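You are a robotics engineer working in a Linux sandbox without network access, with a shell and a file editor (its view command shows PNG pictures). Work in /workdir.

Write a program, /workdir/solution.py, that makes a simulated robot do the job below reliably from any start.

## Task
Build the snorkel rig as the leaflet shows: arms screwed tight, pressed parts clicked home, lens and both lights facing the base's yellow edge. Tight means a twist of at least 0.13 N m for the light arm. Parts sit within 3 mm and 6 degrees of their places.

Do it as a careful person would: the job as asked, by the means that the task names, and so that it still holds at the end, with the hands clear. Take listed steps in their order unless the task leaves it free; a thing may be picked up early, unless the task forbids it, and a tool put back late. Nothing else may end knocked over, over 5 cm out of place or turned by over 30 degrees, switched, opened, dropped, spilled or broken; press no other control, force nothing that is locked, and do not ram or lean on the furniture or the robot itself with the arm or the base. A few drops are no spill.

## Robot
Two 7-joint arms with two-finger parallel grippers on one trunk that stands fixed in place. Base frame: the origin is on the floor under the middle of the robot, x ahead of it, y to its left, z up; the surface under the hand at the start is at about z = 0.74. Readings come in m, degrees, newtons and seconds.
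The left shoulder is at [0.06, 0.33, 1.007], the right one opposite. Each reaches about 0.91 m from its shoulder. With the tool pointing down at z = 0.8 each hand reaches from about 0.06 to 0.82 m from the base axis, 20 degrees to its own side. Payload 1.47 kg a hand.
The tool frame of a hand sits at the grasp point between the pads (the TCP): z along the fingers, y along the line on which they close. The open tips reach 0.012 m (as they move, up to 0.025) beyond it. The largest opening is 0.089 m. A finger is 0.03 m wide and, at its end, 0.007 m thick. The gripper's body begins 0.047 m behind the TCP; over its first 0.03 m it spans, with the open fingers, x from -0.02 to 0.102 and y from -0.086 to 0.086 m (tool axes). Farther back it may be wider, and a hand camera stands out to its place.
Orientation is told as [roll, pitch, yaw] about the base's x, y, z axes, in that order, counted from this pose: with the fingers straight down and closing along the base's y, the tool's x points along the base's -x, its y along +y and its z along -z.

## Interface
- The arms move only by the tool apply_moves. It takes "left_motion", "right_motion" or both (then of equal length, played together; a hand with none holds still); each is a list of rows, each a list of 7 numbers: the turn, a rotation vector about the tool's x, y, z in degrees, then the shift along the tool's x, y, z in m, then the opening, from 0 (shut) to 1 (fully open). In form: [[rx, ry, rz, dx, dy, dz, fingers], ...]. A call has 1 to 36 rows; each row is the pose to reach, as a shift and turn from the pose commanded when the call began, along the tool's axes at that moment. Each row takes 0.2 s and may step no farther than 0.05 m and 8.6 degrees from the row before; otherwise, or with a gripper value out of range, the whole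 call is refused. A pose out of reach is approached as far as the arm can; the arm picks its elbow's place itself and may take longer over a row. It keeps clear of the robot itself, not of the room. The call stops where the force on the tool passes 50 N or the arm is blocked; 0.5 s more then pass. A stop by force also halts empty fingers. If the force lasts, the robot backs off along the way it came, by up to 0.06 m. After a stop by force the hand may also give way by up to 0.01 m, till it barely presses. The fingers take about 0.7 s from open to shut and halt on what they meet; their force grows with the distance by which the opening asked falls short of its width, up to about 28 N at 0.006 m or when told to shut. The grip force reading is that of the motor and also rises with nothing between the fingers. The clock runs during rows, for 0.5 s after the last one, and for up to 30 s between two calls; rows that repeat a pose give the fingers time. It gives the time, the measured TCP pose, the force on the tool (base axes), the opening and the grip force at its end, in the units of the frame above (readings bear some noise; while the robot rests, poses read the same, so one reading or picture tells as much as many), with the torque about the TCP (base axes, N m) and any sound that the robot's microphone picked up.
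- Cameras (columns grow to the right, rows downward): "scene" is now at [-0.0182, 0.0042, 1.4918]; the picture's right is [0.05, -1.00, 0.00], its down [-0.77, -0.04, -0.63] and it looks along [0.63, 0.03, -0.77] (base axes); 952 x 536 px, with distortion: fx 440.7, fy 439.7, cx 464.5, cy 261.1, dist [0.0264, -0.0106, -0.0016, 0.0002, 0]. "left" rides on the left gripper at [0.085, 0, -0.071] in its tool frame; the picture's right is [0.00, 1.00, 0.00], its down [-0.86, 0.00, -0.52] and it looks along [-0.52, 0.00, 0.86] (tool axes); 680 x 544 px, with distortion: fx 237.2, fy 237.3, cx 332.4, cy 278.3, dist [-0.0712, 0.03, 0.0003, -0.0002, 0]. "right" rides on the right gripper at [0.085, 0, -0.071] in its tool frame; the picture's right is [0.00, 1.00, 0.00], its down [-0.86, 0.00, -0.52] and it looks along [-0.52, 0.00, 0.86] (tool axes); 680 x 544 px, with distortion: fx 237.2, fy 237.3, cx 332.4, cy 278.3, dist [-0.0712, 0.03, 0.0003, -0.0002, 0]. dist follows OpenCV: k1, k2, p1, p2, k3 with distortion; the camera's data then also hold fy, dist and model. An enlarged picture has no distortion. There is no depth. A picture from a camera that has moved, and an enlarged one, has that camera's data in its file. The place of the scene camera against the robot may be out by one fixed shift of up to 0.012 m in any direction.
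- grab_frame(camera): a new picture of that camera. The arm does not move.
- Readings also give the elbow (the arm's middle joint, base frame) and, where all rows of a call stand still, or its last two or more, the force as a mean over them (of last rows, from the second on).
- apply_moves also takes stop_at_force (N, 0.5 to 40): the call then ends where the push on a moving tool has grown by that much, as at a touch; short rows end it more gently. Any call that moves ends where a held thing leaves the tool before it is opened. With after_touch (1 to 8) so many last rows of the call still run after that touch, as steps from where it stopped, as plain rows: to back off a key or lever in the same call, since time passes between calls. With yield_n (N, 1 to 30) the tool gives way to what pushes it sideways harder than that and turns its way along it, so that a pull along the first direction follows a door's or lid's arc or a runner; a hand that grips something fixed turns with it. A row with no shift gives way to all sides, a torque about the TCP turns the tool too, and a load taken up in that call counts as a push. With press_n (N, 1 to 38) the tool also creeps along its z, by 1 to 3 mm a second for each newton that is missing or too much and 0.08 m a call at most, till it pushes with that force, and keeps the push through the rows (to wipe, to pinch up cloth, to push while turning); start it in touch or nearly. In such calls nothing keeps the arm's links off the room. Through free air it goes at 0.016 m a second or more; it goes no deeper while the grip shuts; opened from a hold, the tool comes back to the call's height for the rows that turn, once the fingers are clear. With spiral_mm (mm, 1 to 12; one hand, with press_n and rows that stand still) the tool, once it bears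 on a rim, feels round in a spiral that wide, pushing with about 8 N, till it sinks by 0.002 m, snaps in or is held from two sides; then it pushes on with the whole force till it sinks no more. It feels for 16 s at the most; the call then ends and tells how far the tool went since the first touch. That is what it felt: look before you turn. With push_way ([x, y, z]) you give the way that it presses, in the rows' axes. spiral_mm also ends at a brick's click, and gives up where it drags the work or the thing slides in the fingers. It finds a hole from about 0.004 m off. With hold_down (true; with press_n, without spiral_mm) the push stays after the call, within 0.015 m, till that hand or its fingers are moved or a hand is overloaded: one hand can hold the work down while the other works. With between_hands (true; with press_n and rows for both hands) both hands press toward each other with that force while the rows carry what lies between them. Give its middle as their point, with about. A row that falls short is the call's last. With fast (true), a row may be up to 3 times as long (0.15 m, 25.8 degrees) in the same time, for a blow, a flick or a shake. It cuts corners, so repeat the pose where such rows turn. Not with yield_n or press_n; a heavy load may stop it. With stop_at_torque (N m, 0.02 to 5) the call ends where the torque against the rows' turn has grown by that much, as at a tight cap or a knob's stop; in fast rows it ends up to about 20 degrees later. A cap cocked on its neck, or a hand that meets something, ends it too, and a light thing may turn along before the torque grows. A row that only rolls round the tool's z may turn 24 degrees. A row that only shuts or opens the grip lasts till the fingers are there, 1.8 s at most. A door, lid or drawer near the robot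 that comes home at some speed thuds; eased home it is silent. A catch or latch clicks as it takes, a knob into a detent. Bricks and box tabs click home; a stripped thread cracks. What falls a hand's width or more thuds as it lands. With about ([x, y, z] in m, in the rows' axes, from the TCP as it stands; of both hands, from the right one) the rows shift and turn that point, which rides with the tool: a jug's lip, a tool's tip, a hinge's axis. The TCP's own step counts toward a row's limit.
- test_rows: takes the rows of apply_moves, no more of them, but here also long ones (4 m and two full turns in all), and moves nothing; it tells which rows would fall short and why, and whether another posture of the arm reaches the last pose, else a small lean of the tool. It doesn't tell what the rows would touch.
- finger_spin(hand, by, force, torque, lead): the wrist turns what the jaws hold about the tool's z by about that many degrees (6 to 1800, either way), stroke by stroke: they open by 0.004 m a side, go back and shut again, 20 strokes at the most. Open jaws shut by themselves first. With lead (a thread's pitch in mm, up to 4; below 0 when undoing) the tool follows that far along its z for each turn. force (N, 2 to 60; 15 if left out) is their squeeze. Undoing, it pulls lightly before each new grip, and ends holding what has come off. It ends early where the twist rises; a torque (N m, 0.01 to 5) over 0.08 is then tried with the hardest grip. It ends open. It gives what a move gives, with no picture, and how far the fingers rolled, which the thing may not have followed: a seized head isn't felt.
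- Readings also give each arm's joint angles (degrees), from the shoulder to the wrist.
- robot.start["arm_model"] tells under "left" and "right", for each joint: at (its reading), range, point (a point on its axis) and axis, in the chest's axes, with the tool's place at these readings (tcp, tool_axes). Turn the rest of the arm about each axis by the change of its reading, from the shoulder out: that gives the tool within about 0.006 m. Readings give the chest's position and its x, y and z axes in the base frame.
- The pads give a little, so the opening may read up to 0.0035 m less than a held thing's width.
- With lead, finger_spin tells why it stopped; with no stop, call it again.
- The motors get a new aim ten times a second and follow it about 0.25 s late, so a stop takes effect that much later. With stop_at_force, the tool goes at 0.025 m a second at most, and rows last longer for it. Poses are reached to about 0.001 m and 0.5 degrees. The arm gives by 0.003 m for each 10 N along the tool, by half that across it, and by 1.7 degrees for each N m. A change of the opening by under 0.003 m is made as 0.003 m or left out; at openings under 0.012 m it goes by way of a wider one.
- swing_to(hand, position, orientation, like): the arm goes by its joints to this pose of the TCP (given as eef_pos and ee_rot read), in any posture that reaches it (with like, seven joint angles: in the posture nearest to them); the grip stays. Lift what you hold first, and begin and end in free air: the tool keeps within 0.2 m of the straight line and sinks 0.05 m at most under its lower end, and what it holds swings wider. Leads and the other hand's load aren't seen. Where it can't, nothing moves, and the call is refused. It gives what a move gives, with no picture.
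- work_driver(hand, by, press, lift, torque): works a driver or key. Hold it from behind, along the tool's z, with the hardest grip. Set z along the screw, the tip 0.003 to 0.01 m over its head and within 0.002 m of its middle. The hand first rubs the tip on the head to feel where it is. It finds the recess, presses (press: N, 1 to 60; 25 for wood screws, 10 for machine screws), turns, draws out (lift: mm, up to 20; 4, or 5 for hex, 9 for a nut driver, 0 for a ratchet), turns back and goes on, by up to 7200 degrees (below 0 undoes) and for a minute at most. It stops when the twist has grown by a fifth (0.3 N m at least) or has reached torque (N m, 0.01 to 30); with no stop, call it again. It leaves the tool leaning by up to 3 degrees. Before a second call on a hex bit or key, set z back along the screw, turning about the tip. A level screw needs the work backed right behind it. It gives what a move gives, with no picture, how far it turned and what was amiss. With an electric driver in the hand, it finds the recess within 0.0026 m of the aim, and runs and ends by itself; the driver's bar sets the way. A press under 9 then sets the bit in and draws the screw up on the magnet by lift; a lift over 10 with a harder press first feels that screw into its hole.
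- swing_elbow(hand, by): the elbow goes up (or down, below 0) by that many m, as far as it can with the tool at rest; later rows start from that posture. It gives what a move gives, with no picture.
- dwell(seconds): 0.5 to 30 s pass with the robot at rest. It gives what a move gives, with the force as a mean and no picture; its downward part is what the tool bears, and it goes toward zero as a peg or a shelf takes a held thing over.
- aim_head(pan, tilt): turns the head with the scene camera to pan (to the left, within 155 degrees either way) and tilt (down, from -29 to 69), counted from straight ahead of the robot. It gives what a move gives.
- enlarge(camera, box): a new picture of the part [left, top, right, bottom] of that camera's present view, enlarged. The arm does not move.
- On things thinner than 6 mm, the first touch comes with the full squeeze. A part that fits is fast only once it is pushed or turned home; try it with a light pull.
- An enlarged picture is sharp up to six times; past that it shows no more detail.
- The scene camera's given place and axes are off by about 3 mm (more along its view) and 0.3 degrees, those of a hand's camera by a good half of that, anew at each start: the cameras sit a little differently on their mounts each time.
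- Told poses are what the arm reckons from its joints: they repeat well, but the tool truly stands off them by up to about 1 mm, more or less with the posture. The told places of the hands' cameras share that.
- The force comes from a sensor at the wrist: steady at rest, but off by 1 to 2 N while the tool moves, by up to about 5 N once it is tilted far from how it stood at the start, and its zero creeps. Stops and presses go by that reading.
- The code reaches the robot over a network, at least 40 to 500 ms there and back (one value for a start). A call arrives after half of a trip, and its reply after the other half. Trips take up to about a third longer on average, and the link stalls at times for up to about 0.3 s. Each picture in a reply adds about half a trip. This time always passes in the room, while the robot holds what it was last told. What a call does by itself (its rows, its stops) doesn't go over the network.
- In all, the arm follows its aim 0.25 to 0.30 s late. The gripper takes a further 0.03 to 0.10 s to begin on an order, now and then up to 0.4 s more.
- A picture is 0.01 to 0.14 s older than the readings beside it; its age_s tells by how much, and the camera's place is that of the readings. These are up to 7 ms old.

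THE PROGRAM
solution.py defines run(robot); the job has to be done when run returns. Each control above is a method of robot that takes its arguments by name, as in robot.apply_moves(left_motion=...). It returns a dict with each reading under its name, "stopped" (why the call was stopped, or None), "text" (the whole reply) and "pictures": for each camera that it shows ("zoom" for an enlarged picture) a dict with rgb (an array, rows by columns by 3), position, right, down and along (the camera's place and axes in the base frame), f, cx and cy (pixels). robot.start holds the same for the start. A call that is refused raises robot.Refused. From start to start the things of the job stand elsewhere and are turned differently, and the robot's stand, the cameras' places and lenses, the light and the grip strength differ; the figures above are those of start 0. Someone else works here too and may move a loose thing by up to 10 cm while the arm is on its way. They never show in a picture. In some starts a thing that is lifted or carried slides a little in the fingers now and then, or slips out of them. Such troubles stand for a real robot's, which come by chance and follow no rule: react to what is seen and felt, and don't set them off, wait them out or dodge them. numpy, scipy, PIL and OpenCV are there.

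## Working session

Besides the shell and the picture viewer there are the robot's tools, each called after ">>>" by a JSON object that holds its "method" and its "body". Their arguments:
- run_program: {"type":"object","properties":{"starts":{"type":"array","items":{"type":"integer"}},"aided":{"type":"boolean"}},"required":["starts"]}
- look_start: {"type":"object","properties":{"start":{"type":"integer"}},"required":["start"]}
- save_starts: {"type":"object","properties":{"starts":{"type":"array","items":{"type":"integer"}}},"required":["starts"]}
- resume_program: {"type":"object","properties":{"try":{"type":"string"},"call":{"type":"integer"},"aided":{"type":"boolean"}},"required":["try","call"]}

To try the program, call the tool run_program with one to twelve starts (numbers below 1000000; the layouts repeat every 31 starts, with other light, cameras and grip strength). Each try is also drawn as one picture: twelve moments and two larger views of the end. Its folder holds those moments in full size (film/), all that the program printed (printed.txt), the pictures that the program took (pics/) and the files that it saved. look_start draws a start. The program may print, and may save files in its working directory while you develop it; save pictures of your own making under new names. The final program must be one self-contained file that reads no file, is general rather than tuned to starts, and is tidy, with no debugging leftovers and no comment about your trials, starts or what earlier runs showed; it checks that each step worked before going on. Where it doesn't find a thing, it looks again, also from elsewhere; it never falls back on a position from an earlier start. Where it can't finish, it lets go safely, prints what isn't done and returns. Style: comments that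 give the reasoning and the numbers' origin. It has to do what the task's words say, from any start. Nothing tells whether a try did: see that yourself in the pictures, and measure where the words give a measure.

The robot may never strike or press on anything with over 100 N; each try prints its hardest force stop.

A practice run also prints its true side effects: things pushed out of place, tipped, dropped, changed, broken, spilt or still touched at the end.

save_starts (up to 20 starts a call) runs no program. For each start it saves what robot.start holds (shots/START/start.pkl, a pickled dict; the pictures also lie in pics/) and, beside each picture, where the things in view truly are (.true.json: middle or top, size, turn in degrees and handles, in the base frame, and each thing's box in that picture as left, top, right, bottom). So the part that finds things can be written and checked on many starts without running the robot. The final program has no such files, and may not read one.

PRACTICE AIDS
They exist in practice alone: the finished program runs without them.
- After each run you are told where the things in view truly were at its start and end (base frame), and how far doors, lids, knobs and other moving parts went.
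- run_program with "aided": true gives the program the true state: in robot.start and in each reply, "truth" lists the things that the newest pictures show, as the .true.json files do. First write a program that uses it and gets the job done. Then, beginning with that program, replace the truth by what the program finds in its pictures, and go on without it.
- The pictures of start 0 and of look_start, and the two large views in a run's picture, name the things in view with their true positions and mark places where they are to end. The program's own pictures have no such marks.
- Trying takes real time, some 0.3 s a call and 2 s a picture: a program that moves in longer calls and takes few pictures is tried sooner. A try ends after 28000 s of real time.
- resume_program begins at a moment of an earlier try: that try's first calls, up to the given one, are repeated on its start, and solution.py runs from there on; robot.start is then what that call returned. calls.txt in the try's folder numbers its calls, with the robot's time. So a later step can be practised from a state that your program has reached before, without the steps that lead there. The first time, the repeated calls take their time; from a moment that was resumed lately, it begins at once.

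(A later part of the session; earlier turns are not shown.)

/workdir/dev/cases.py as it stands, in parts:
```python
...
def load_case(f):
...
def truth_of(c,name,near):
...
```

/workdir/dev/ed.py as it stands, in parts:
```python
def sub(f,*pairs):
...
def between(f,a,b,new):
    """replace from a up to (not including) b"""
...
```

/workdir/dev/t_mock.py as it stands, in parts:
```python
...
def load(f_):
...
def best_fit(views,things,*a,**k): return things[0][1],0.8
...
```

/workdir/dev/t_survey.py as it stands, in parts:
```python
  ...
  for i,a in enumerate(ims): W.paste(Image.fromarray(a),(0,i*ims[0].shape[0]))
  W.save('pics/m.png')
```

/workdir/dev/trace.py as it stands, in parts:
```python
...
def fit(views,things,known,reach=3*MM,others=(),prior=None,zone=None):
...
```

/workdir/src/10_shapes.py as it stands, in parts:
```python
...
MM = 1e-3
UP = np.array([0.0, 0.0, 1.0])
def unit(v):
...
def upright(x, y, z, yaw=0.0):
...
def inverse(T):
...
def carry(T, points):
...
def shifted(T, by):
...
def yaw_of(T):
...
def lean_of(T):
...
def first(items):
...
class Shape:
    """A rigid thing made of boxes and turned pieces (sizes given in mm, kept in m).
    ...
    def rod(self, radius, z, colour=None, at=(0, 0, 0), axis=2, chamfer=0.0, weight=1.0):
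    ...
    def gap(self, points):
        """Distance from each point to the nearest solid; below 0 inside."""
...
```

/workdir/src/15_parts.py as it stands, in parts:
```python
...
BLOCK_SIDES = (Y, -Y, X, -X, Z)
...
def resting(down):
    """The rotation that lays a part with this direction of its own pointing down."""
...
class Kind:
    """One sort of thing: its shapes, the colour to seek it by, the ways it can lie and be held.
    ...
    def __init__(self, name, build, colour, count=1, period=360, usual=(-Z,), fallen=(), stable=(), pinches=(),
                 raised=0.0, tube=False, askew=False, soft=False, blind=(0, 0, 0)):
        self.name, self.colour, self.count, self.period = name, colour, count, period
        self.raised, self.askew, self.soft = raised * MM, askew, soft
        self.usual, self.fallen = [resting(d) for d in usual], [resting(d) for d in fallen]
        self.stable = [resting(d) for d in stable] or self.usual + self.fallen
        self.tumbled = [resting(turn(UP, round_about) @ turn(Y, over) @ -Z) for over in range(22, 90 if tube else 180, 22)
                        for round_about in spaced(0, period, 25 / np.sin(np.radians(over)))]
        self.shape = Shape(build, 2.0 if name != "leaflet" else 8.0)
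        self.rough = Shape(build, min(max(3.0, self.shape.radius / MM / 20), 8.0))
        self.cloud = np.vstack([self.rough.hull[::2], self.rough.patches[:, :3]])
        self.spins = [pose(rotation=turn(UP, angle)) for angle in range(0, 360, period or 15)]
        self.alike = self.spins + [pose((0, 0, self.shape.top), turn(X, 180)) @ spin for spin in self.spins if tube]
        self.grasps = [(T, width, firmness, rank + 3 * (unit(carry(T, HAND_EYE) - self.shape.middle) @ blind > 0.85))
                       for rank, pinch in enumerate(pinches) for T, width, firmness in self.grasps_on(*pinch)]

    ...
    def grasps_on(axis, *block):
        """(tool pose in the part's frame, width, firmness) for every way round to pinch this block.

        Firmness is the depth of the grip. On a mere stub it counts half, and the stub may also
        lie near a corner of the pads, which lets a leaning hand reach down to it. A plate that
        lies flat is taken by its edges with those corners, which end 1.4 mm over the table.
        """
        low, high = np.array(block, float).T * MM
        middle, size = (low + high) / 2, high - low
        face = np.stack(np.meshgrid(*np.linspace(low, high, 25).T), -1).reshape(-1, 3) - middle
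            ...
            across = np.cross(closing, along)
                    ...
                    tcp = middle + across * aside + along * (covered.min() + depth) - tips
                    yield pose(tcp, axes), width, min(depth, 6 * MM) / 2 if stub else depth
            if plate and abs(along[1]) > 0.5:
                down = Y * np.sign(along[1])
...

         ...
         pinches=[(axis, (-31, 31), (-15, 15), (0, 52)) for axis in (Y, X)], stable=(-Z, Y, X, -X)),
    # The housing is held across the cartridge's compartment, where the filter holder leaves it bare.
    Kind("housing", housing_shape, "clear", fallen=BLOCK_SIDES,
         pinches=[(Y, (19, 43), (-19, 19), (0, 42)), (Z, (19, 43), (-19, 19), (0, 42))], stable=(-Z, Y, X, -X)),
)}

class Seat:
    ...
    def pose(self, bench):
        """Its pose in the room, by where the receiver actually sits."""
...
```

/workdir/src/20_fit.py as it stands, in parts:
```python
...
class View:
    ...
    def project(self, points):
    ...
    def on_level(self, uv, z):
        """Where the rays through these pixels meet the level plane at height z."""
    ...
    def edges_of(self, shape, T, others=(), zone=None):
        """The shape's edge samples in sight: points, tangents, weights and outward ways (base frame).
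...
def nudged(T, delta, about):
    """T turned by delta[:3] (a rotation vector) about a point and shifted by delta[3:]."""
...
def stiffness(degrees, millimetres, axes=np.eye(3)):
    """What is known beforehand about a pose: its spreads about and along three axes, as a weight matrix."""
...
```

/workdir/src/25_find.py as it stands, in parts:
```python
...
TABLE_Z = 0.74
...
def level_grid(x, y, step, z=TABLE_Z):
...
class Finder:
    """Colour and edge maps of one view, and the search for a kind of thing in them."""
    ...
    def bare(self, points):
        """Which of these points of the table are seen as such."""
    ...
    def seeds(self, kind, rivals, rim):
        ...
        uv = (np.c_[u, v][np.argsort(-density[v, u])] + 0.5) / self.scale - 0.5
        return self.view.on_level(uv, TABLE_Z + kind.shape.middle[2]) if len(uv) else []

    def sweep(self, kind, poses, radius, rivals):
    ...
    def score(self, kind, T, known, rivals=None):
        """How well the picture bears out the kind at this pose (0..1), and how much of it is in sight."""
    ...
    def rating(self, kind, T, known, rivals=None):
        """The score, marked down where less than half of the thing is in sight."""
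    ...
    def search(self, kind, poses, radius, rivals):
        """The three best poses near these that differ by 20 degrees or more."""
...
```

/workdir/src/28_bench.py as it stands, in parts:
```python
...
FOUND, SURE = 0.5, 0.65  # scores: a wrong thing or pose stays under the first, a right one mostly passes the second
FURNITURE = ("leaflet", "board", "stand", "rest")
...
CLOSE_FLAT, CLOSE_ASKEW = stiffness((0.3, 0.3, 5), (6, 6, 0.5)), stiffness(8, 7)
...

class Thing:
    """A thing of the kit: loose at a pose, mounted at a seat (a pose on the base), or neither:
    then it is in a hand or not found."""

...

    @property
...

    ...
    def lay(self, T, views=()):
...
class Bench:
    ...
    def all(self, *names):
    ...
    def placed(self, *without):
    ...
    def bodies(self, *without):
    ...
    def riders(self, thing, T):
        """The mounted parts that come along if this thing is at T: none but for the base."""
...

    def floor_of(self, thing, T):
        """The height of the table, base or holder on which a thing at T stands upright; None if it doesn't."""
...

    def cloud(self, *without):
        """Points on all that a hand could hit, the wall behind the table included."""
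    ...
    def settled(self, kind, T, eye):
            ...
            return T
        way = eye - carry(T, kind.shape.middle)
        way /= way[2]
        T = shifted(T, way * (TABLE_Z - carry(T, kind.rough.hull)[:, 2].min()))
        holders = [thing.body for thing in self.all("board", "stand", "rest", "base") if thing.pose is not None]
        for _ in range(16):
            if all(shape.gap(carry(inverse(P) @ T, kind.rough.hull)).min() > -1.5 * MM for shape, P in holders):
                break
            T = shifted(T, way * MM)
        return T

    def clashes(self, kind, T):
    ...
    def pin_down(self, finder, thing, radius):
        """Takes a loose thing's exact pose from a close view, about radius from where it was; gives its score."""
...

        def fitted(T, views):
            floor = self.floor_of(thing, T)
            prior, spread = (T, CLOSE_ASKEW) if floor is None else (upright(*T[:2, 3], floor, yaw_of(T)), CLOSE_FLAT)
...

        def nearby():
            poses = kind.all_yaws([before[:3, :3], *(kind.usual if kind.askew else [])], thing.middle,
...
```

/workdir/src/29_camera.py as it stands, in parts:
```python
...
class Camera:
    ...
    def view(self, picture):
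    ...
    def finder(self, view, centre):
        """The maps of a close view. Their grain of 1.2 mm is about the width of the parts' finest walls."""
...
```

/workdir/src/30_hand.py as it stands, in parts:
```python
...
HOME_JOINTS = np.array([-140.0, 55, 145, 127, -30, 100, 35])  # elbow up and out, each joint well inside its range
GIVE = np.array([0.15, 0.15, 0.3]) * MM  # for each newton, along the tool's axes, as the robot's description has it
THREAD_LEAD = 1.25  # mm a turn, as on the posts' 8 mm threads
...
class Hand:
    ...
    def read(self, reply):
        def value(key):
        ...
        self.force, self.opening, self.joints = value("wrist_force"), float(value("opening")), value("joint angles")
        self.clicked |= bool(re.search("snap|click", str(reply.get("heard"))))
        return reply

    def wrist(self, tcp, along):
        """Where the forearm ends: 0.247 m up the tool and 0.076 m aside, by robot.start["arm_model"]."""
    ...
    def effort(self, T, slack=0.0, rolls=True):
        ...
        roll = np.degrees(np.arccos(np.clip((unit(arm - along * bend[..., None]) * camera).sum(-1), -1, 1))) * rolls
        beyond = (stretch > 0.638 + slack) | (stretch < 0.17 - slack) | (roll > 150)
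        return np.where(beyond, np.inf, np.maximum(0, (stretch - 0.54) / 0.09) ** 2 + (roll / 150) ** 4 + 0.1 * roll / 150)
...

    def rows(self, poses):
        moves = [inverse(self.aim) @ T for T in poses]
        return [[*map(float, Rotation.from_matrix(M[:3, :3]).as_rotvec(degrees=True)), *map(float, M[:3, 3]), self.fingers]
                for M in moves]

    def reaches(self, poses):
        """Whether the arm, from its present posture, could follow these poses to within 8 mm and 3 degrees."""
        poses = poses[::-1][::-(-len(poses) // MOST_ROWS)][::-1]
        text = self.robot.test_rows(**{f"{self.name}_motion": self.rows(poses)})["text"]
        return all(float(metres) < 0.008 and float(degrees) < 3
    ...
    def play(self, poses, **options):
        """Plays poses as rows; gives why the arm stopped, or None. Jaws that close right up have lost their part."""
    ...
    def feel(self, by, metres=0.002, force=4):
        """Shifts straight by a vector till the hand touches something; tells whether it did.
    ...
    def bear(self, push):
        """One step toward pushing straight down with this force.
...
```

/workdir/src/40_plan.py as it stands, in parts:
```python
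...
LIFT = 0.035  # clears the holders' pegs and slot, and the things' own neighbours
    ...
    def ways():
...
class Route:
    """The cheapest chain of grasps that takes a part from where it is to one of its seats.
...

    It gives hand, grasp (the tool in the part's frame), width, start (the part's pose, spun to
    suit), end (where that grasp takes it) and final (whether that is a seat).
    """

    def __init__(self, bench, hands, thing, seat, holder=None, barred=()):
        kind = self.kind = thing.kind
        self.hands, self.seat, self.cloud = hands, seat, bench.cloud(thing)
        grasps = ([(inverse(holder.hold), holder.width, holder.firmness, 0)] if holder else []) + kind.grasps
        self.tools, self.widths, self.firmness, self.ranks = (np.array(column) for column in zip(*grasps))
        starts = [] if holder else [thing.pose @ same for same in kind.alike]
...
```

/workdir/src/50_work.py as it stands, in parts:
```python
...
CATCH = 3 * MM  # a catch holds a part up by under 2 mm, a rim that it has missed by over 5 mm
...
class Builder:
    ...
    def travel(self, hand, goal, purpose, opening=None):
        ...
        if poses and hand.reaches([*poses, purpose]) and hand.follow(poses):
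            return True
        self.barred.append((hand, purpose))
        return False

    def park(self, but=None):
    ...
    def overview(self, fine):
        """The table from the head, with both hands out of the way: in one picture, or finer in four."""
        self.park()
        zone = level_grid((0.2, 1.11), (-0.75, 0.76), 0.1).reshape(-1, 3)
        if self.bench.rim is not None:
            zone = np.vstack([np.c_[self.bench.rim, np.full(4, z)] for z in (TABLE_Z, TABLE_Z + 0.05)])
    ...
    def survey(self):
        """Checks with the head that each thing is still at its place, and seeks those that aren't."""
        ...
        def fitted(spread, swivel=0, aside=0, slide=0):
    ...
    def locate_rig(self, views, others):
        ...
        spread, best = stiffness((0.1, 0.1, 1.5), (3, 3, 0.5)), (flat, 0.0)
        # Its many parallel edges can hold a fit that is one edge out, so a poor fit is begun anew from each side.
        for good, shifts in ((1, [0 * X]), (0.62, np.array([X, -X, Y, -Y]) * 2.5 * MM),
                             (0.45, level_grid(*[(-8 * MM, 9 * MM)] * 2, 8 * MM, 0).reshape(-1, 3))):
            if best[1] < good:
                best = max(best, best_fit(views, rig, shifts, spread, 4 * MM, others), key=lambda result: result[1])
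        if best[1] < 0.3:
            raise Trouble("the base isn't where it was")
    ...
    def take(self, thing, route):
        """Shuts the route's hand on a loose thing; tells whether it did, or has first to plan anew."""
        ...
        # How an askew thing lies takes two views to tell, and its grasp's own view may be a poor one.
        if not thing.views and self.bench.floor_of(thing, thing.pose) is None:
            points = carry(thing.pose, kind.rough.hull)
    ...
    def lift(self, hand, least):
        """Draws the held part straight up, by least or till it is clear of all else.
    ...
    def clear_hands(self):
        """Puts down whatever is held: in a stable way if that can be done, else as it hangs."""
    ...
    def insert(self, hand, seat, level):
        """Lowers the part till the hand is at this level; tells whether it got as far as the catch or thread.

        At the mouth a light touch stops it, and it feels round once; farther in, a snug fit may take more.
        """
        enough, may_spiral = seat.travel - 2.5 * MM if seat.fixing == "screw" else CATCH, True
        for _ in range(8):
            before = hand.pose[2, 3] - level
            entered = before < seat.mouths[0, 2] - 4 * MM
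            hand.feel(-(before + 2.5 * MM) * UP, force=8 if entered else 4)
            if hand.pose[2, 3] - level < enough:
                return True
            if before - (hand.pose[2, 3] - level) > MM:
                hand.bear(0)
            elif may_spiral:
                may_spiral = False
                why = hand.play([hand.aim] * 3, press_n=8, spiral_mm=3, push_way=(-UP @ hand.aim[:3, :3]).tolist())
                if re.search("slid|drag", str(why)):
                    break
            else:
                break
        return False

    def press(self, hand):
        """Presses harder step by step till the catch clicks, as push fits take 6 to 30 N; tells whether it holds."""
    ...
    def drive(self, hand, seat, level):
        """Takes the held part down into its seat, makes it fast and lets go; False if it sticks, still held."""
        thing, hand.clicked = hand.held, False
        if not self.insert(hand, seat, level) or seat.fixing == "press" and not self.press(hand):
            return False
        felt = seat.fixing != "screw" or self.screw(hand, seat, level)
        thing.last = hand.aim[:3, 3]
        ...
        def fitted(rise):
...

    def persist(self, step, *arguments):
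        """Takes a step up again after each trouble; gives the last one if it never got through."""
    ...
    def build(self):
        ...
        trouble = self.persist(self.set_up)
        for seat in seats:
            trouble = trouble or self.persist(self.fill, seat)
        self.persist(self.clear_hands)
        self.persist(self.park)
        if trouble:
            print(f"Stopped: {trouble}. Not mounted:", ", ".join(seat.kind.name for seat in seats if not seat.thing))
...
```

```bash
cd /workdir && ls shots | tr '\n' ' '; cat > /tmp/d3.py <<'E'
import json,glob,numpy as np
for s in range(20):
    fs=sorted(glob.glob(f'shots/{s}/pics/*scene*.true.json'))
    if not fs: continue
    d=json.load(open(fs[0])); d=d if isinstance(d,list) else d.get('things') or d
    out=[]
    for t in d:
        c=np.array(t.get('centre') or t.get('middle')); r=min(np.hypot(c[0]-.06,c[1]-y) for y in(.33,-.33))
        if r>.72: out.append((round(r,3),t['name'].split()[-1],c[:2].round(2).tolist()))
    print(s,*sorted(out,reverse=True)[:3])
E
python3 /tmp/d3.py; python3 - <<'E'
import pickle
s=pickle.load(open('/workdir/shots/0/start.pkl','rb'))
for j in s['arm_model']['left']['joints'] if 'joints' in s['arm_model']['left'] else [s['arm_model']['left']]: print(j)
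E
```

```text
0 1 10 11 12 13 14 15 16 17 18 19 2 3 31 32 33 34 35 36 37 38 4 5 6 7 8 9 0 (np.float64(0.761), 'float', [0.82, 0.28]) (np.float64(0.731), 'bar', [0.75, 0.08]) (np.float64(0.724), 'float', [0.78, -0.28])
1 (np.float64(0.756), 'float', [0.8, 0.16])
2 (np.float64(0.835), 'float', [0.89, -0.22]) (np.float64(0.739), 'bar', [0.76, 0.1])
3 (np.float64(0.866), 'float', [0.92, 0.4]) (np.float64(0.798), 'bar', [0.8, 0.03])
4 (np.float64(0.762), 'float', [0.79, 0.12])
5 (np.float64(0.781), 'float', [0.81, 0.12])
6 (np.float64(0.793), 'grip', [0.85, 0.32]) (np.float64(0.754), 'grip', [0.81, 0.4])
7 (np.float64(0.877), 'float', [0.94, 0.33]) (np.float64(0.753), 'float', [0.81, -0.34]) (np.float64(0.745), 'float', [0.78, 0.5])
8
9 (np.float64(0.839), 'float', [0.89, -0.47]) (np.float64(0.75), 'float', [0.81, 0.26])
10 (np.float64(0.786), 'float', [0.84, 0.2])
11
12
13 (np.float64(0.778), 'bar', [0.78, -0.04]) (np.float64(0.776), 'float', [0.84, 0.36])
14 (np.float64(0.792), 'float', [0.85, 0.32])
15 (np.float64(0.825), 'float', [0.88, -0.43]) (np.float64(0.734), 'bar', [0.74, -0.05]) (np.float64(0.724), 'float', [0.76, 0.13])
16 (np.float64(0.766), 'bar', [0.77, 0.04])
17 (np.float64(0.804), 'housing', [0.86, -0.32]) (np.float64(0.75), 'bar', [0.75, 0.04])
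18 (np.float64(0.724), 'float', [0.78, 0.25])
19 (np.float64(0.752), 'float', [0.81, 0.29]) (np.float64(0.732), 'float', [0.79, -0.34])
{'at': [60.3, -32.97, -33.08, 120.59, -17.3, 88.08, -147.77], 'range': [[-175.0, 175.0], [-116.0, 118.0], [-175.0, 175.0], [-3.0, 181.0], [-175.0, 175.0], [-95.0, 178.0], [-175.0, 175.0]], 'point': [[0.06, 0.33, 0.0], [0.06, 0.33, 0.0], [-0.019, 0.4685, 0.2458], [0.0242, 0.4506, 0.2698], [0.3281, 0.2861, 0.3319], [0.3281, 0.2861, 0.3319], [0.3923, 0.2455, 0.2349]], 'axis': [[0.0, 0.0, -1.0], [0.8687, 0.4954, 0.0], [0.2696, -0.4727, -0.839], [0.501, 0.8129, -0.297], [-0.8451, 0.5335, 0.0344], [0.5338, 0.8456, 0.0002], [0.0007, -0.0006, 1.0]], 'slides': [False, False, False, False, False, False, False], 'tcp': [0.3922, 0.2456, 0.0851], 'tool_axes': [[-1.0, 0.0005, 0.0007], [0.0005, 1.0, 0.0006], [-0.0007, 0.0006, -1.0]]}
```

```bash
cd /workdir && cat > /tmp/d4.py <<'E'
exec(open('/workdir/dev/cases.py').read())
import glob
fs=[f for r in sys.argv[1:] for f in sorted(glob.glob(f'runs/{r}/cases/*sight*'))]
for f in fs:
    try: c=load_case(f)
    except Exception as e: print(f,e); continue
    b=c['bench']; h=c['hand']; t=truth_of(c,'base',b.base.middle)
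    if not t: continue
    flat=upright(*t['centre'][:2],TABLE_Z,yaw_of(b.base.pose))
    rig=[(b.base.kind.shape,flat),*b.riders(b.base,flat)]
    others=[(b.things[h['held']].kind.shape,h['aim']@h['hold']),*(x.body for x in b.placed(b.base) if x.seat is None)]
    out=[]; t0=time.time()
    for s in [(x,0,0) for x in (0,-3,3,-6,6,-9,9)]+[(0,y,0) for y in (-3,3,-6,6)]:
        T,m=best_fit(c['views'],rig,[flat[:3,:3]@s*MM],stiffness((0.1,0.1,1.5),(3,3,0.5)),4*MM,others)
        d=(inverse(flat)@T)[:2,3]*1e3
        if all(np.linalg.norm(d-o[1])>1 for o in out): out.append((m,d))
    out.sort(key=first,reverse=True)
    print(f.split('/')[1][4:],f.split('_')[-1][:-4],f'{time.time()-t0:.0f}s',*[f'{m:.2f}({d[0]:.1f},{d[1]:.1f})' for m,d in out[:3]],flush=True)
E
python3 /tmp/d4.py 015_start0 015_start4 013_start2
```

```text
start0 housing 1s 0.79(-0.1,0.9) 0.77(1.2,0.9) 0.76(-2.9,0.9)
start0 housing 1s 0.78(1.2,1.9) 0.73(-1.7,1.9) 0.70(4.1,1.5)
start0 cartridge 2s 0.78(-1.7,0.3) 0.68(1.1,0.3) 0.66(-4.9,0.3)
start4 housing 1s 0.67(-0.4,0.3) 0.63(-3.8,0.3) 0.63(-9.9,0.3)
start4 cartridge 2s 0.73(-1.0,0.4) 0.62(2.1,0.4) 0.61(-4.2,0.4)
start4 camera 2s 0.76(-0.6,0.4) 0.64(2.6,0.4) 0.62(-4.6,0.4)
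start4 lid 2s 0.71(-0.4,0.8) 0.65(-3.2,0.8) 0.64(-8.0,0.8)
start4 filter 3s 0.79(-0.1,0.9) 0.69(1.6,0.9) 0.64(4.8,0.9)
start4 grip 3s 0.65(2.4,-1.1) 0.49(2.4,-2.9) 0.48(4.3,-1.0)
start4 grip 3s 0.51(0.1,0.0) 0.33(0.1,7.5) 0.32(0.1,-5.4)
start4 bar 3s 0.75(1.1,0.8) 0.67(1.2,1.8) 0.64(-0.4,0.7)
start4 arm 3s 0.72(1.1,-0.6) 0.55(3.0,-0.5) 0.50(1.5,-2.1)
start4 arm 4s 0.73(0.1,1.1) 0.44(0.1,-1.9) 0.41(-6.1,0.7)
start4 arm 3s 0.74(1.7,1.1) 0.59(3.3,1.1) 0.44(-0.1,1.0)
start4 float 4s 0.67(1.8,1.6) 0.38(-2.1,1.2) 0.34(6.3,1.1)
start4 float 4s 0.69(-0.6,1.1) 0.57(-2.5,1.3) 0.44(1.7,1.4)
start4 float 4s 0.66(1.5,0.5) 0.44(4.5,0.5) 0.44(-1.6,0.5)
start4 float 5s 0.71(0.2,1.2) 0.62(0.2,4.1) 0.59(0.2,-1.3)
start4 level 5s 0.76(1.1,1.8) 0.46(1.5,-0.3) 0.45(-1.7,-0.4)
start4 light 4s 0.72(0.4,-0.6) 0.59(0.1,-2.6) 0.42(-3.3,-0.4)
start4 light 5s 0.64(-0.8,0.6) 0.45(-2.4,0.5) 0.37(-1.8,-1.5)
start2 housing 1s 0.62(0.8,0.9) 0.59(-8.7,0.6) 0.57(3.8,0.9)
start2 cartridge 1s 0.78(1.1,0.7) 0.67(-1.7,0.7) 0.65(-8.3,0.6)
start2 camera 2s 0.74(1.1,0.6) 0.59(-2.0,0.6) 0.56(5.0,0.5)
start2 lid 2s 0.73(0.6,0.7) 0.60(3.9,0.7) 0.59(-3.0,0.7)
start2 filter 3s 0.74(0.2,1.4) 0.65(1.5,1.4) 0.62(-2.7,1.4)
start2 filter 3s 0.74(0.3,0.9) 0.66(2.0,1.0) 0.64(-2.7,0.9)
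start2 grip 3s 0.62(-0.1,0.8) 0.39(-0.1,7.3) 0.34(-0.1,-5.6)
start2 grip 2s 0.70(0.2,1.0) 0.52(2.1,1.0) 0.48(0.2,-0.8)
start2 grip 3s 0.66(-0.3,0.2) 0.40(-0.3,7.0) 0.35(-1.7,0.4)
```

```bash
cd /workdir && cp -r src /tmp/src_015 && cat > /tmp/e1.py <<'E'
exec(open('/workdir/dev/ed.py').read())
# ---- parts
sub('src/15_parts.py','''        self.tumbled = [resting''','''        self.tumbled = [resting''',
'''        self.grasps = [(T, width, firmness, rank + 3''','''        self.downs = np.array([-(R @ same[:3, :3])[2] for R in self.stable + self.fallen for same in self.alike])
        self.grasps = [(T, width, firmness, rank + 3''',
'''        Firmness is the depth of the grip. On a mere stub it counts half, and the stub may also
        lie near a corner of the pads, which lets a leaning hand reach down to it. A plate that
        lies flat is taken by its edges with those corners, which end 1.4 mm over the table.
''','''        Firmness is the depth of the grip, but far less on a mere stub or off the part's middle, where
        a push would tip it. A stub may also lie near a corner of the pads, which lets a leaning hand
        reach down to it. A plate that lies flat is taken by its edges with those corners, which end
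        1.4 mm over the table.
''',
'''                    yield pose(tcp, axes), width, min(depth, 6 * MM) / 2 if stub else depth
''','''                    firmness = min(depth, 6 * MM) / 2 if stub else depth / 10 if abs(middle[0]) > 0.02 else depth
                    yield pose(tcp, axes), width, firmness
''',
'''    # The housing is held across the cartridge's compartment, where the filter holder leaves it bare.
    Kind("housing", housing_shape, "clear", fallen=BLOCK_SIDES,
         pinches=[(Y, (19, 43), (-19, 19), (0, 42)), (Z, (19, 43), (-19, 19), (0, 42))], stable=(-Z, Y, X, -X)),
''','''    # The filter's holder leaves the housing's front bare only above it and at the cartridge's end.
    Kind("housing", housing_shape, "clear", fallen=BLOCK_SIDES, stable=(-Z, Y, X, -X),
         pinches=[(Y, (-43, 43), (-19, 19), (31, 42)), (Y, (19, 43), (-19, 19), (0, 42)),
                  (Z, (-43, 43), (-19, 19), (0, 42))]),
''')
# ---- finder: no two seeds on one patch
sub('src/25_find.py','''        return self.view.on_level(uv, TABLE_Z + kind.shape.middle[2]) if len(uv) else []
''','''        places = []
        for place in self.view.on_level(uv, TABLE_Z + kind.shape.middle[2]) if len(uv) else []:
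            if all(np.linalg.norm(place - other) > 0.02 for other in places):
                places.append(place)
        return places
''')
# ---- hand
sub('src/30_hand.py','''        self.clicked |= bool''','''        self.elbow = value("elbow")
        self.clicked |= bool''',
'''    def rows(self, poses):
        moves = [inverse(self.aim) @ T for T in poses]
        return [[*map(float, Rotation.from_matrix(M[:3, :3]).as_rotvec(degrees=True)), *map(float, M[:3, 3]), self.fingers]
                for M in moves]
''','''    def rows(self, poses):
        """Rows for these poses. A turn is counted on past 180 degrees, so that it doesn't go back the long way."""
        rows, last = [], np.zeros(3)
        for move in (inverse(self.aim) @ T for T in poses):
            vector = Rotation.from_matrix(move[:3, :3]).as_rotvec(degrees=True)
            last = min(vector, vector - 360 * unit(vector), key=lambda v: np.linalg.norm(v - last))
            rows.append([*map(float, last), *map(float, move[:3, 3]), self.fingers])
        return rows
''',
'''(stretch > 0.638 + slack)''','''(stretch > 0.644 + slack)''',
'''    def wrist(self, tcp, along):''','''    def upper_arm(self):
        return UPPER_ARM, pose(self.shoulder, resting(self.shoulder - self.elbow).T)

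    def wrist(self, tcp, along):''',
'''GIVE = np.array''','''UPPER_ARM = Shape(lambda s: s.rod(95, (-90, 300)), 30.0)  # from the shoulder, as wide as the head sees it
GIVE = np.array''')
# ---- bench
between('src/28_bench.py','''    def floor_of(self, thing, T):''','''    def cloud(self, *without):''','''    def rested(self, thing, T, eye=None):
        """T set exactly as the thing has to rest there, or None if it may be leaning on something.

        Clear of all else it lies on the table in one of its few ways. Among other things only standing
        upright is sure: on the table or a holder, or at any height in a seat of the rig.
        """
        kind, floor = thing.kind, TABLE_Z
        points, middle = carry(T, kind.rough.hull), carry(T, kind.shape.middle)
        if all(shape.gap(carry(inverse(P), points)).min() > 8 * MM for shape, P in self.bodies(thing)):
            down = T[:3, :3] @ kind.downs[(kind.downs @ T[2, :3]).argmin()]
            flat = pose(middle, resting(down) @ T[:3, :3]) @ pose(-kind.shape.middle)
            return lowered(kind, flat, middle + UP if eye is None else eye) if down[2] < np.cos(np.radians(160)) else None
        for name, height in (("stand", 6), ("board", 12), ("base", 10)):
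            holder, = self.all(name)
            if holder is not thing and holder.pose is not None:
                if holder.kind.shape.gap(carry(inverse(holder.pose), [[*T[:2, 3], TABLE_Z + 5 * MM]])) < 0:
                    floor = max(TABLE_Z + height * MM, T[2, 3] if name == "base" else 0)
        return upright(*T[:2, 3], floor, yaw_of(T)) if lean_of(T) < 3 and abs(T[2, 3] - floor) < 3 * MM else None

''')
sub('src/28_bench.py','''class Thing:
''','''def lowered(kind, T, eye, floor=TABLE_Z):
    """T slid along the line of sight, which a picture tells least about, till the thing touches a level floor."""
    way = eye - carry(T, kind.shape.middle)
    return shifted(T, way / way[2] * (floor - carry(T, kind.shape.hull)[:, 2].min()))


class Thing:
''',
'''        way = eye - carry(T, kind.shape.middle)
        way /= way[2]
        T = shifted(T, way * (TABLE_Z - carry(T, kind.rough.hull)[:, 2].min()))
        holders = [thing.body for thing in self.all("board", "stand", "rest", "base") if thing.pose is not None]
        for _ in range(16):
            if all(shape.gap(carry(inverse(P) @ T, kind.rough.hull)).min() > -1.5 * MM for shape, P in holders):
                break
            T = shifted(T, way * MM)
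        return T
''','''        holders = [thing.body for thing in self.all("board", "stand", "rest", "base") if thing.pose is not None]
        for height in range(17):
            T = lowered(kind, T, eye, TABLE_Z + height * MM)
            if all(shape.gap(carry(inverse(P) @ T, kind.rough.hull)).min() > -1.5 * MM for shape, P in holders):
                break
        return T
''')
between('src/28_bench.py','''        def fitted(T, views):
            floor''','''        def nearby():''','''        def fitted(T, views, spread=CLOSE_ASKEW):
            T, _ = fit(views, [(kind.shape, T)], spread, 5 * MM, others)
            return finder.rating(kind, T, others), T, views

        def flat(starts, views):
            poses = [P for P in (self.rested(thing, T, view.eye) for T in starts) if P is not None]
            return max((fitted(P, views, CLOSE_FLAT) for P in poses), key=first, default=(-1, before, []))

        def climbed(starts, views):
            """A free fit can bend to the picture's errors, so it has to be clearly better than a flat one.
            Edges pull only from a few mm away, so it is also begun tipped to each side."""
            level = flat(starts, views)
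            if level[0] > SURE:
                return level
            best = max((fitted(T, views) for T in starts), key=first)
            tip = np.clip(6 * MM / kind.shape.radius, 0.06, 0.2)
            for _ in range(3):
                about = carry(best[1], kind.shape.middle)
                tipped = max((fitted(nudged(best[1], np.r_[way * tip, 0, 0, 0], about), views)
                              for way in (X, -X, Y, -Y)), key=first)
                if tipped[0] < best[0] + 0.01:
                    break
                best = tipped
            level = max(level, flat([best[1]], views), key=first)
            return level if level[0] > best[0] - 0.08 else best

''')
# ---- plan
sub('src/40_plan.py','''    It gives hand, grasp (the tool in the part's frame), width, start (the part's pose, spun to
    suit), end (where that grasp takes it) and final (whether that is a seat).
    """

    def __init__(self, bench, hands, thing, seat, holder=None, barred=()):
        kind = self.kind = thing.kind
        self.hands, self.seat, self.cloud = hands, seat, bench.cloud(thing)
''','''    It gives hand, grasp (the tool in the part's frame), width, start (the part's pose, spun to
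    suit), end (where that grasp takes it), final (whether that is a seat) and the chain's price.
    Without a seat it ends on a free spot. beside are further points to keep clear of.
    """

    def __init__(self, bench, hands, thing, seat, holder=None, barred=(), beside=()):
        kind = self.kind = thing.kind
        self.hands, self.seat, self.cloud, self.price = hands, seat, np.vstack([bench.cloud(thing), *beside]), np.inf
''',
'''                return True
        return False
''','''                self.price = sum(self.cost[link] for link in links)
                return True
        return False
''')
# ---- work
sub('src/50_work.py','''        self.park()
        zone =''','''        self.park()
        self.head.whole.blockers = [hand.upper_arm() for hand in self.hands]
        zone =''',
'''        # Its many parallel edges can hold a fit that is one edge out, so a poor fit is begun anew from each side.
        for good, shifts in ((1, [0 * X]), (0.62, np.array([X, -X, Y, -Y]) * 2.5 * MM),
                             (0.45, level_grid(*[(-8 * MM, 9 * MM)] * 2, 8 * MM, 0).reshape(-1, 3))):
            if best[1] < good:
                best = max(best, best_fit(views, rig, shifts, spread, 4 * MM, others), key=lambda result: result[1])
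''','''        # Its 3 mm walls can hold a fit that is one edge out, above all along the base, where few edges tell.
        near = np.array([0 * X, X, -X, 2 * X, -2 * X, Y, -Y]) * 3 * MM
        for good, shifts in ((1, near), (0.55, level_grid(*[(-9 * MM, 10 * MM)] * 2, 6 * MM, 0).reshape(-1, 3))):
            if best[1] < good:
                found = best_fit(views, rig, shifts @ flat[:3, :3].T, spread, 4 * MM, others)
                best = max(best, found, key=lambda result: result[1])
''',
'''        if not thing.views and self.bench.floor_of(thing, thing.pose) is None:''','''        if not thing.views and self.bench.rested(thing, thing.pose) is None:''',
'''        At the mouth a light touch stops it, and it feels round once; farther in, a snug fit may take more.
        """
        enough, may_spiral = seat.travel - 2.5 * MM if seat.fixing == "screw" else CATCH, True
        for _ in range(8):
            before = hand.pose[2, 3] - level
            entered = before < seat.mouths[0, 2] - 4 * MM
            hand.feel(-(before + 2.5 * MM) * UP, force=8 if entered else 4)
            if hand.pose[2, 3] - level < enough:
                return True
            if before - (hand.pose[2, 3] - level) > MM:
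                hand.bear(0)
            elif may_spiral:
                may_spiral = False
                why = hand.play([hand.aim] * 3, press_n=8, spiral_mm=3, push_way=(-UP @ hand.aim[:3, :3]).tolist())
                if re.search("slid|drag", str(why)):
                    break
            else:
                break
        return False
''','''        A light touch stops it first. Then it pushes harder, as a chamfer or a snug fit may ask, and if that
        doesn't help it feels round once, lightly, since 7 N sideways would drag the base.
        """
        enough, may_spiral = seat.travel - 2.5 * MM if seat.fixing == "screw" else CATCH, True
        for force in (4, *[9] * 7):
            before = hand.pose[2, 3] - level
            hand.feel(-(before + 2.5 * MM) * UP, force=force)
            if hand.pose[2, 3] - level < enough:
                return True
            if before - (hand.pose[2, 3] - level) > MM:
                hand.bear(0)
            elif may_spiral:
                may_spiral = False
                why = hand.play([hand.aim] * 3, press_n=5, spiral_mm=3, push_way=(-UP @ hand.aim[:3, :3]).tolist())
                if re.search("slid|drag", str(why)):
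                    break
            else:
                break
        return False
''',
'''        thing, hand.clicked = hand.held, False
        if not self.insert(hand, seat, level) or seat.fixing == "press" and not self.press(hand):
            return False
''','''        thing, base, start, hand.clicked = hand.held, self.bench.base, hand.aim, False
        if not self.insert(hand, seat, level):
            return False
        # The part has found the seat, so that is where the rig is, whether it was misjudged or has been dragged.
        base.lay(shifted(base.pose, (hand.pose - start)[:3, 3] * (1, 1, 0)))
        if seat.fixing == "press" and not self.press(hand):
            return False
''',
'''    def persist(self, step, *arguments):''','''    def fetch(self, seats):
        """Brings nearer what will be hard to get at past the finished rig, while that is still low."""
        bench = self.bench
        self.clear_hands()
        self.survey()
        rig = [carry(bench.base.pose @ seat.place, seat.kind.cloud) for seat in seats if not seat.thing]
        for thing, _ in itertools.product(bench.placed(bench.base, *bench.all(*FURNITURE)), range(4)):
            if thing.loose is not None:
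                route = Route(bench, self.hands, thing, None, barred=self.barred)
                if Route(bench, self.hands, thing, None, beside=rig).price > route.price + 1 and self.take(thing, route):
                    self.lift(route.hand, LIFT)
                    self.clear_hands()

    def persist(self, step, *arguments):''',
'''        for seat in seats:
            trouble = trouble or self.persist(self.fill, seat)
''','''        for seat in seats:
            if not trouble and seat is next(seat for seat in seats if seat.kind.name == "arm"):
                self.persist(self.fetch, seats)
            trouble = trouble or self.persist(self.fill, seat)
''')
E
python3 /tmp/e1.py && dev/mk; cat dev/t_pin.py; grep -n "floor_of" -r src dev/*.py
```

```text
exec(open('/workdir/dev/cases.py').read().replace("source('40')","source('28')"))
for run_ in sys.argv[1:]:
    prev=None
    for f_ in sorted(glob.glob(f'runs/{run_}/cases/*_in_*.pkl')):
        c=load_case(f_); b=c['bench']; t=b.things[c['index']]; v=c['views'][0]; n=int(f_.split('/')[-1][:3])
        second=prev and prev[0]==c['index'] and prev[1]==n-1
        t.lay(prev[2] if second else c['before'],prev[3] if second else [])
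        t0=time.time(); r=b.pin_down(Finder(v,c['hand']['rgb'],t.middle,1.2*MM),t,.008 if second else .025); prev=(c['index'],n,t.pose,t.views)
        tr=truth_of(c,t.kind.name,t.middle); h=carry(t.pose,t.kind.shape.hull); m=(h.min(0)+h.max(0))/2 if t.kind.name=='light' else t.middle
        d=offset_from(t.pose,t.kind.nearest_alike(c['T'],t.pose),t.middle)
        if r<.7 or np.linalg.norm(d[3:])>1e-3 or np.linalg.norm(d[:3])>.03 or time.time()-t0>4:
            print(f_[5:],f'{time.time()-t0:.1f}s r{r:.2f} n{len(t.views)} vs old',(d[3:]*1e3).round(1),np.degrees(d[:3]).round(),'err',tr and (((m-tr['centre'])*1e3).round(1),tr['tilt'],round(lean_of(t.pose))),flush=True)
```

```bash
cd /workdir && (python3 dev/t_pin.py 015_start4 013_start0 013_start2 > /tmp/p1.txt 2>&1 &  python3 dev/t_pin.py 013_start5 013_start6 013_start1 > /tmp/p2.txt 2>&1; wait); cat /tmp/p1.txt /tmp/p2.txt | sed 's/\/cases//; s/.pkl//; s/array//; s/  */ /g' | cut -c1-150
```

```text
015_start4/050_in_bar 0.9s r0.81 n1 vs old [ 0.2 -0.3 0. ] [ 1. 3. -0.] err (([-0.3, -0.1, 0.8]), 0, 0)
015_start4/051_in_bar 0.1s r0.83 n2 vs old [ 0.1 -0.1 -0.3] [ 1. 2. -0.] err (([-0.4, 0. , 0.8]), 0, 0)
015_start4/052_in_bar 0.1s r0.66 n3 vs old [-0.1 0. -0.2] [0. 2. 0.] err (([-0.6, -0.1, 1. ]), 0, 0)
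015_start4/055_in_bar 1.0s r0.82 n1 vs old [ 5. -2.8 1. ] [ 7. 12. 0.] err (([-0.2, 0.3, 0.5]), 0, 0)
015_start4/056_in_bar 0.1s r0.74 n2 vs old [ 3. -1. -1.4] [ 8. 14. 1.] err (([-0.7, -0. , 0.1]), 0, 0)
015_start4/057_in_bar 0.1s r0.75 n3 vs old [ 1.9 -2.2 -1.4] [ 8. 15. 0.] err (([-1.1, -0.5, 1. ]), 0, 0)
015_start4/062_in_bar 0.1s r0.86 n2 vs old [ 0. -0.3 0.8] [-1. -2. -0.] err (([-0.4, -0.4, -0.3]), 0, 0)
015_start4/063_in_bar 0.1s r0.75 n3 vs old [-0.1 -0.1 0.5] [-1. -2. 0.] err (([-0.8, -0.8, -0.5]), 0, 0)
015_start4/118_in_light 0.9s r0.93 n1 vs old [-0.1 -0.1 0.5] [-0. 5. 0.] err None
015_start4/119_in_light 0.1s r0.92 n2 vs old [-0.1 0. 0.1] [ 0. 2. -0.] err None
015_start4/122_in_light 1.0s r0.96 n1 vs old [-0. 0.1 0.1] [2. 0. 0.] err None
015_start4/123_in_light 0.1s r0.90 n2 vs old [-0.1 0. 0.1] [2. 0. 0.] err None
015_start4/124_in_light 0.1s r0.88 n3 vs old [0. 0.1 0.1] [2. 0. 0.] err None
015_start4/126_in_light 0.9s r0.92 n1 vs old [ 0.5 -0.3 0. ] [-2. -4. -0.] err None
013_start0/036_in_grip 0.1s r0.88 n1 vs old [-0.8 0.2 -1.5] [-0. -1. -0.] err (([-0.5, 0.3, -0.3]), 0, 0)
013_start0/061_in_grip 0.1s r0.88 n1 vs old [-0.7 -0.2 -1.2] [ 0. -0. -0.] err (([-0.8, 0. , -0.5]), 0, 0)
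013_start0/080_in_grip 0.1s r0.89 n1 vs old [-0.8 0.2 -1.4] [-0. -1. -0.] err (([ 0. , 0.2, -0.2]), 0, 0)
013_start0/095_in_grip 0.3s r0.83 n1 vs old [ 3.7 1.2 10.4] [-0. 0. 0.] err (([-0.7, -0.3, -0.1]), 0, 0)
013_start0/096_in_grip 0.0s r0.69 n2 vs old [-2.5 -0.3 0.1] [ 0. -0. 1.] err (([ -6.6, -1.2, -10.1]), 0, 0)
013_start0/101_in_grip 0.1s r0.88 n1 vs old [-0.8 0.3 -1.4] [-0. -1. -0.] err (([ 0. , 0.5, -0.2]), 0, 0)
013_start0/107_in_grip 0.1s r0.96 n1 vs old [-0.5 0.6 -1.4] [-0. -0. -0.] err (([-0.3, -0.2, -0.1]), 0, 0)
013_start0/113_in_grip 0.1s r0.97 n1 vs old [-0.6 0.6 -1.4] [-0. -0. -0.] err (([-0.8, 0.6, -0.4]), 0, 0)
013_start2/038_in_grip 0.1s r0.88 n1 vs old [-0.6 0.3 -1.2] [-0. -0. -0.] err (([-0.6, 0.3, -0.1]), 0, 0)
013_start5/022_in_lid 0.1s r0.94 n2 vs old [ 0.8 -0.2 0.9] [-0. -0. 0.] err (([-0.8, 0.2, 0.6]), 0, 0)
013_start5/039_in_grip 0.1s r0.89 n1 vs old [-0.5 -0.2 -0.9] [ 0. -0. 1.] err (([ 0. , -0.4, -0. ]), 0, 0)
013_start5/045_in_grip 0.1s r0.88 n1 vs old [-0.7 -0. -1.2] [-0. -0. 0.] err (([ 0.5, -0.8, 0.1]), 0, 0)
013_start5/064_in_grip 0.1s r0.88 n1 vs old [-0.8 -0. -1.3] [-0. -1. 0.] err (([-0.3, 0.3, -0. ]), 0, 0)
013_start5/077_in_bar 0.9s r0.76 n1 vs old [-0.7 -0.1 1.4] [-0. -1. -0.] err (([-0.7, 0.7, 0.2]), 0, 0)
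013_start5/078_in_bar 4.6s r0.64 n2 vs old [-0.5 -0. 0.7] [ 0. -0. 0.] err (([-0.7, 0.7, 0. ]), 0, 1)
013_start5/089_in_arm 0.1s r0.68 n2 vs old [ 0.2 -0.2 0. ] [-0. 0. -0.] err None
013_start5/147_in_light 0.2s r0.95 n2 vs old [-0. 0.1 -1. ] [ 3. -8. -0.] err None
013_start5/148_in_light 0.3s r0.95 n3 vs old [3. 0.9 4.6] [-15. 50. -0.] err None
013_start5/149_in_light 0.3s r0.96 n3 vs old [3. 1. 4.5] [-16. 51. -0.] err None
013_start5/150_in_light 0.6s r0.82 n3 vs old [4.1 1.3 3.6] [-20. 59. 0.] err None
013_start6/037_in_grip 0.0s r0.82 n1 vs old [-0.5 -0. -2.5] [ 0. -0. 0.] err (([-0.5, 0. , 0.2]), 0, 0)
013_start6/046_in_grip 0.1s r0.85 n1 vs old [-0.7 -0.1 -1.7] [ 0. -0. -0.] err (([-0.7, 0.8, -0. ]), 0, 0)
013_start6/054_in_bar 0.9s r0.83 n3 vs old [ 0.6 -0.4 1.5] [ 2. 4. -0.] err (([0.6, 0.4, 1.7]), 0, 4)
013_start6/097_in_level 1.2s r0.94 n1 vs old [-6.7 2.6 0.1] [ -52. -134. 2.] err (([ 4.9, -1.5, 4.7]), 0, 144)
013_start6/105_in_light 0.9s r0.86 n1 vs old [ 0.5 0.3 -2.1] [17. -2. 2.] err (([0.6, 0.1, 1. ]), 80, 80)
013_start6/108_in_light 0.1s r0.76 n3 vs old [ 0.9 -1.5 -1.5] [ 8. -1. 2.] err (([ 0.4, -1.1, -0.1]), 80, 80)
013_start1/022_in_camera 0.1s r0.73 n2 vs old [-0.1 0.1 -0.7] [0. 2. 0.] err (([ 0.2, -0.2, -0.2]), 90, 90)
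```

```bash
cd /workdir && cat > /tmp/d5.py <<'E'
exec(open('/workdir/dev/cases.py').read())
from PIL import Image, ImageDraw
ims=[]
for f_ in ['runs/013_start6/cases/097_in_level.pkl','runs/013_start0/cases/096_in_grip.pkl']:
    c=load_case(f_); b=c['bench']; t=b.things[c['index']]; v=c['views'][0]; t.lay(c['before']); F=Finder(v,c['hand']['rgb'],t.middle,1.2*MM)
    print(f_,'before',c['before'][:3,3],lean_of(c['before']),'old',c['T'][:3,3],lean_of(c['T']),truth_of(c,t.kind.name,t.middle))
    P=b.rested(t,c['T'],v.eye); print(None if P is None else P[:3,3], F.score(t.kind,c['T'],b.bodies(t)))
    r=b.pin_down(F,t,.025); print(r,t.pose[:3,3],lean_of(t.pose))
    for T in (c['T'],t.pose):
        im=Image.fromarray(v.rgb); d=ImageDraw.Draw(im); p=v.edges_of(t.kind.shape,T,b.bodies(t))[0]
        for u,w in v.project(p): d.rectangle([u,w,u+1,w+1],fill=(0,255,255))
        ims.append(np.array(im.resize((500,400))))
Image.fromarray(np.vstack([np.hstack(ims[:2]),np.hstack(ims[2:])])).save('pics/m.png')
E
python3 /tmp/d5.py
```

```text
runs/013_start6/cases/097_in_level.pkl before [ 0.4  -0.39  0.74] 0.10119155343187788 old [ 0.4  -0.39  0.74] 0.047789675621191054 {'name': 'bubble level', 'centre': [0.404, -0.386, 0.748], 'size': [0.026, 0.026, 0.017], 'yaw': -164.0, 'tilt': 0, 'foot_top_z': [0.74, 0.757]}
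[ 0.4  -0.39  0.74] (np.float64(0.6394679837668024), np.float64(1.0))
0.7242725678700561 [ 0.4  -0.39  0.74] 0.1519037736635705
runs/013_start0/cases/096_in_grip.pkl before [ 0.4  -0.26  0.74] 0.06851655413792959 old [ 0.4  -0.26  0.74] 0.2320647161009975 {'name': 'blue grip', 'centre': [0.402, -0.259, 0.793], 'size': [0.03, 0.03, 0.085], 'yaw': 107.0, 'tilt': 0, 'foot_top_z': [0.751, 0.836]}
[ 0.4  -0.26  0.74] (np.float64(0.653302521169861), np.float64(1.0))
0.6733959235854048 [ 0.4  -0.26  0.74] 0.0917983299763229
```

View /workdir/pics/m.png

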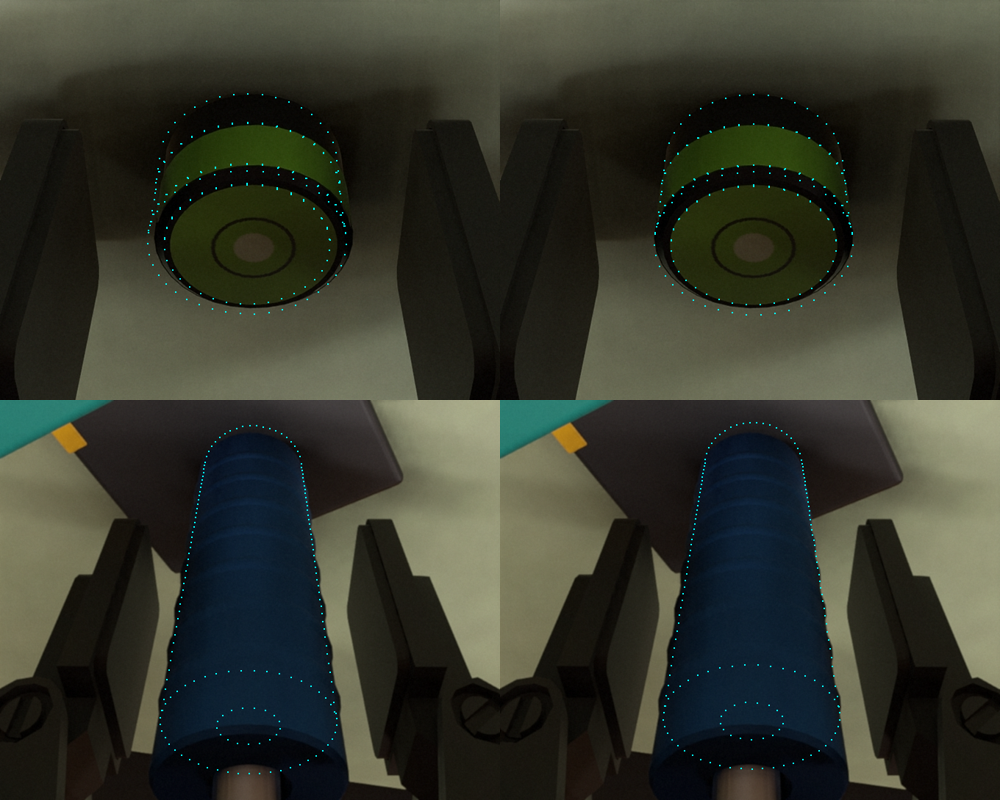

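```bash
cd /workdir && cat > /tmp/d5.py <<'E'
exec(open('/workdir/dev/cases.py').read())
from PIL import Image, ImageDraw
ims=[]
for fs in [['runs/013_start6/cases/096_in_level.pkl','runs/013_start6/cases/097_in_level.pkl'],['runs/013_start0/cases/095_in_grip.pkl','runs/013_start0/cases/096_in_grip.pkl']]:
  prev=None
  for f_ in fs:
    c=load_case(f_); b=c['bench']; t=b.things[c['index']]; v=c['views'][0]; t.lay(*(prev or (c['before'],))); F=Finder(v,c['hand']['rgb'],t.middle,1.2*MM)
    P=b.rested(t,t.pose,v.eye); print(f_,t.pose[:3,3]*1e3,None if P is None else P[:3,3]*1e3)
    r=b.pin_down(F,t,.008 if prev else .025); print(r,t.pose[:3,3]*1e3,lean_of(t.pose),F.score(t.kind,t.pose,b.bodies(t))); prev=(t.pose,t.views)
    for T in (t.pose,):
        im=Image.fromarray(v.rgb); d=ImageDraw.Draw(im); p=v.edges_of(t.kind.shape,T,b.bodies(t))[0]
        for u,w in v.project(p): d.rectangle([u,w,u+1,w+1],fill=(0,255,255))
        ims.append(np.array(im.resize((500,400))))
Image.fromarray(np.vstack([np.hstack(ims[:2]),np.hstack(ims[2:])])).save('pics/m.png')
E
python3 /tmp/d5.py
```

```text
runs/013_start6/cases/096_in_level.pkl [ 406.13 -388.96  740.  ] [ 406.12 -388.95  740.  ]
0.8803994396126558 [ 403.25 -385.31  740.28] 0.1700893497389734 (np.float64(0.8803994396126558), np.float64(1.0))
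runs/013_start6/cases/097_in_level.pkl [ 403.25 -385.31  740.28] [ 403.02 -385.25  740.  ]
0.9426561617847409 [ 413.5  -388.98  759.33] 144.1616578176319 (np.float64(0.930976845561243), np.float64(1.0))
runs/013_start0/cases/095_in_grip.pkl [ 400. -260.  740.] [ 400. -260.  740.]
0.8315820248471318 [ 401.37 -259.29  750.55] 0.030210687000224702 (np.float64(0.8315820248471318), np.float64(1.0))
runs/013_start0/cases/096_in_grip.pkl [ 401.37 -259.29  750.55] [ 391.41 -261.79  740.  ]
0.6861609912165976 [ 395.75 -260.07  740.6 ] 0.4619195257461559 (np.float64(0.6861609912165976), np.float64(1.0))
```

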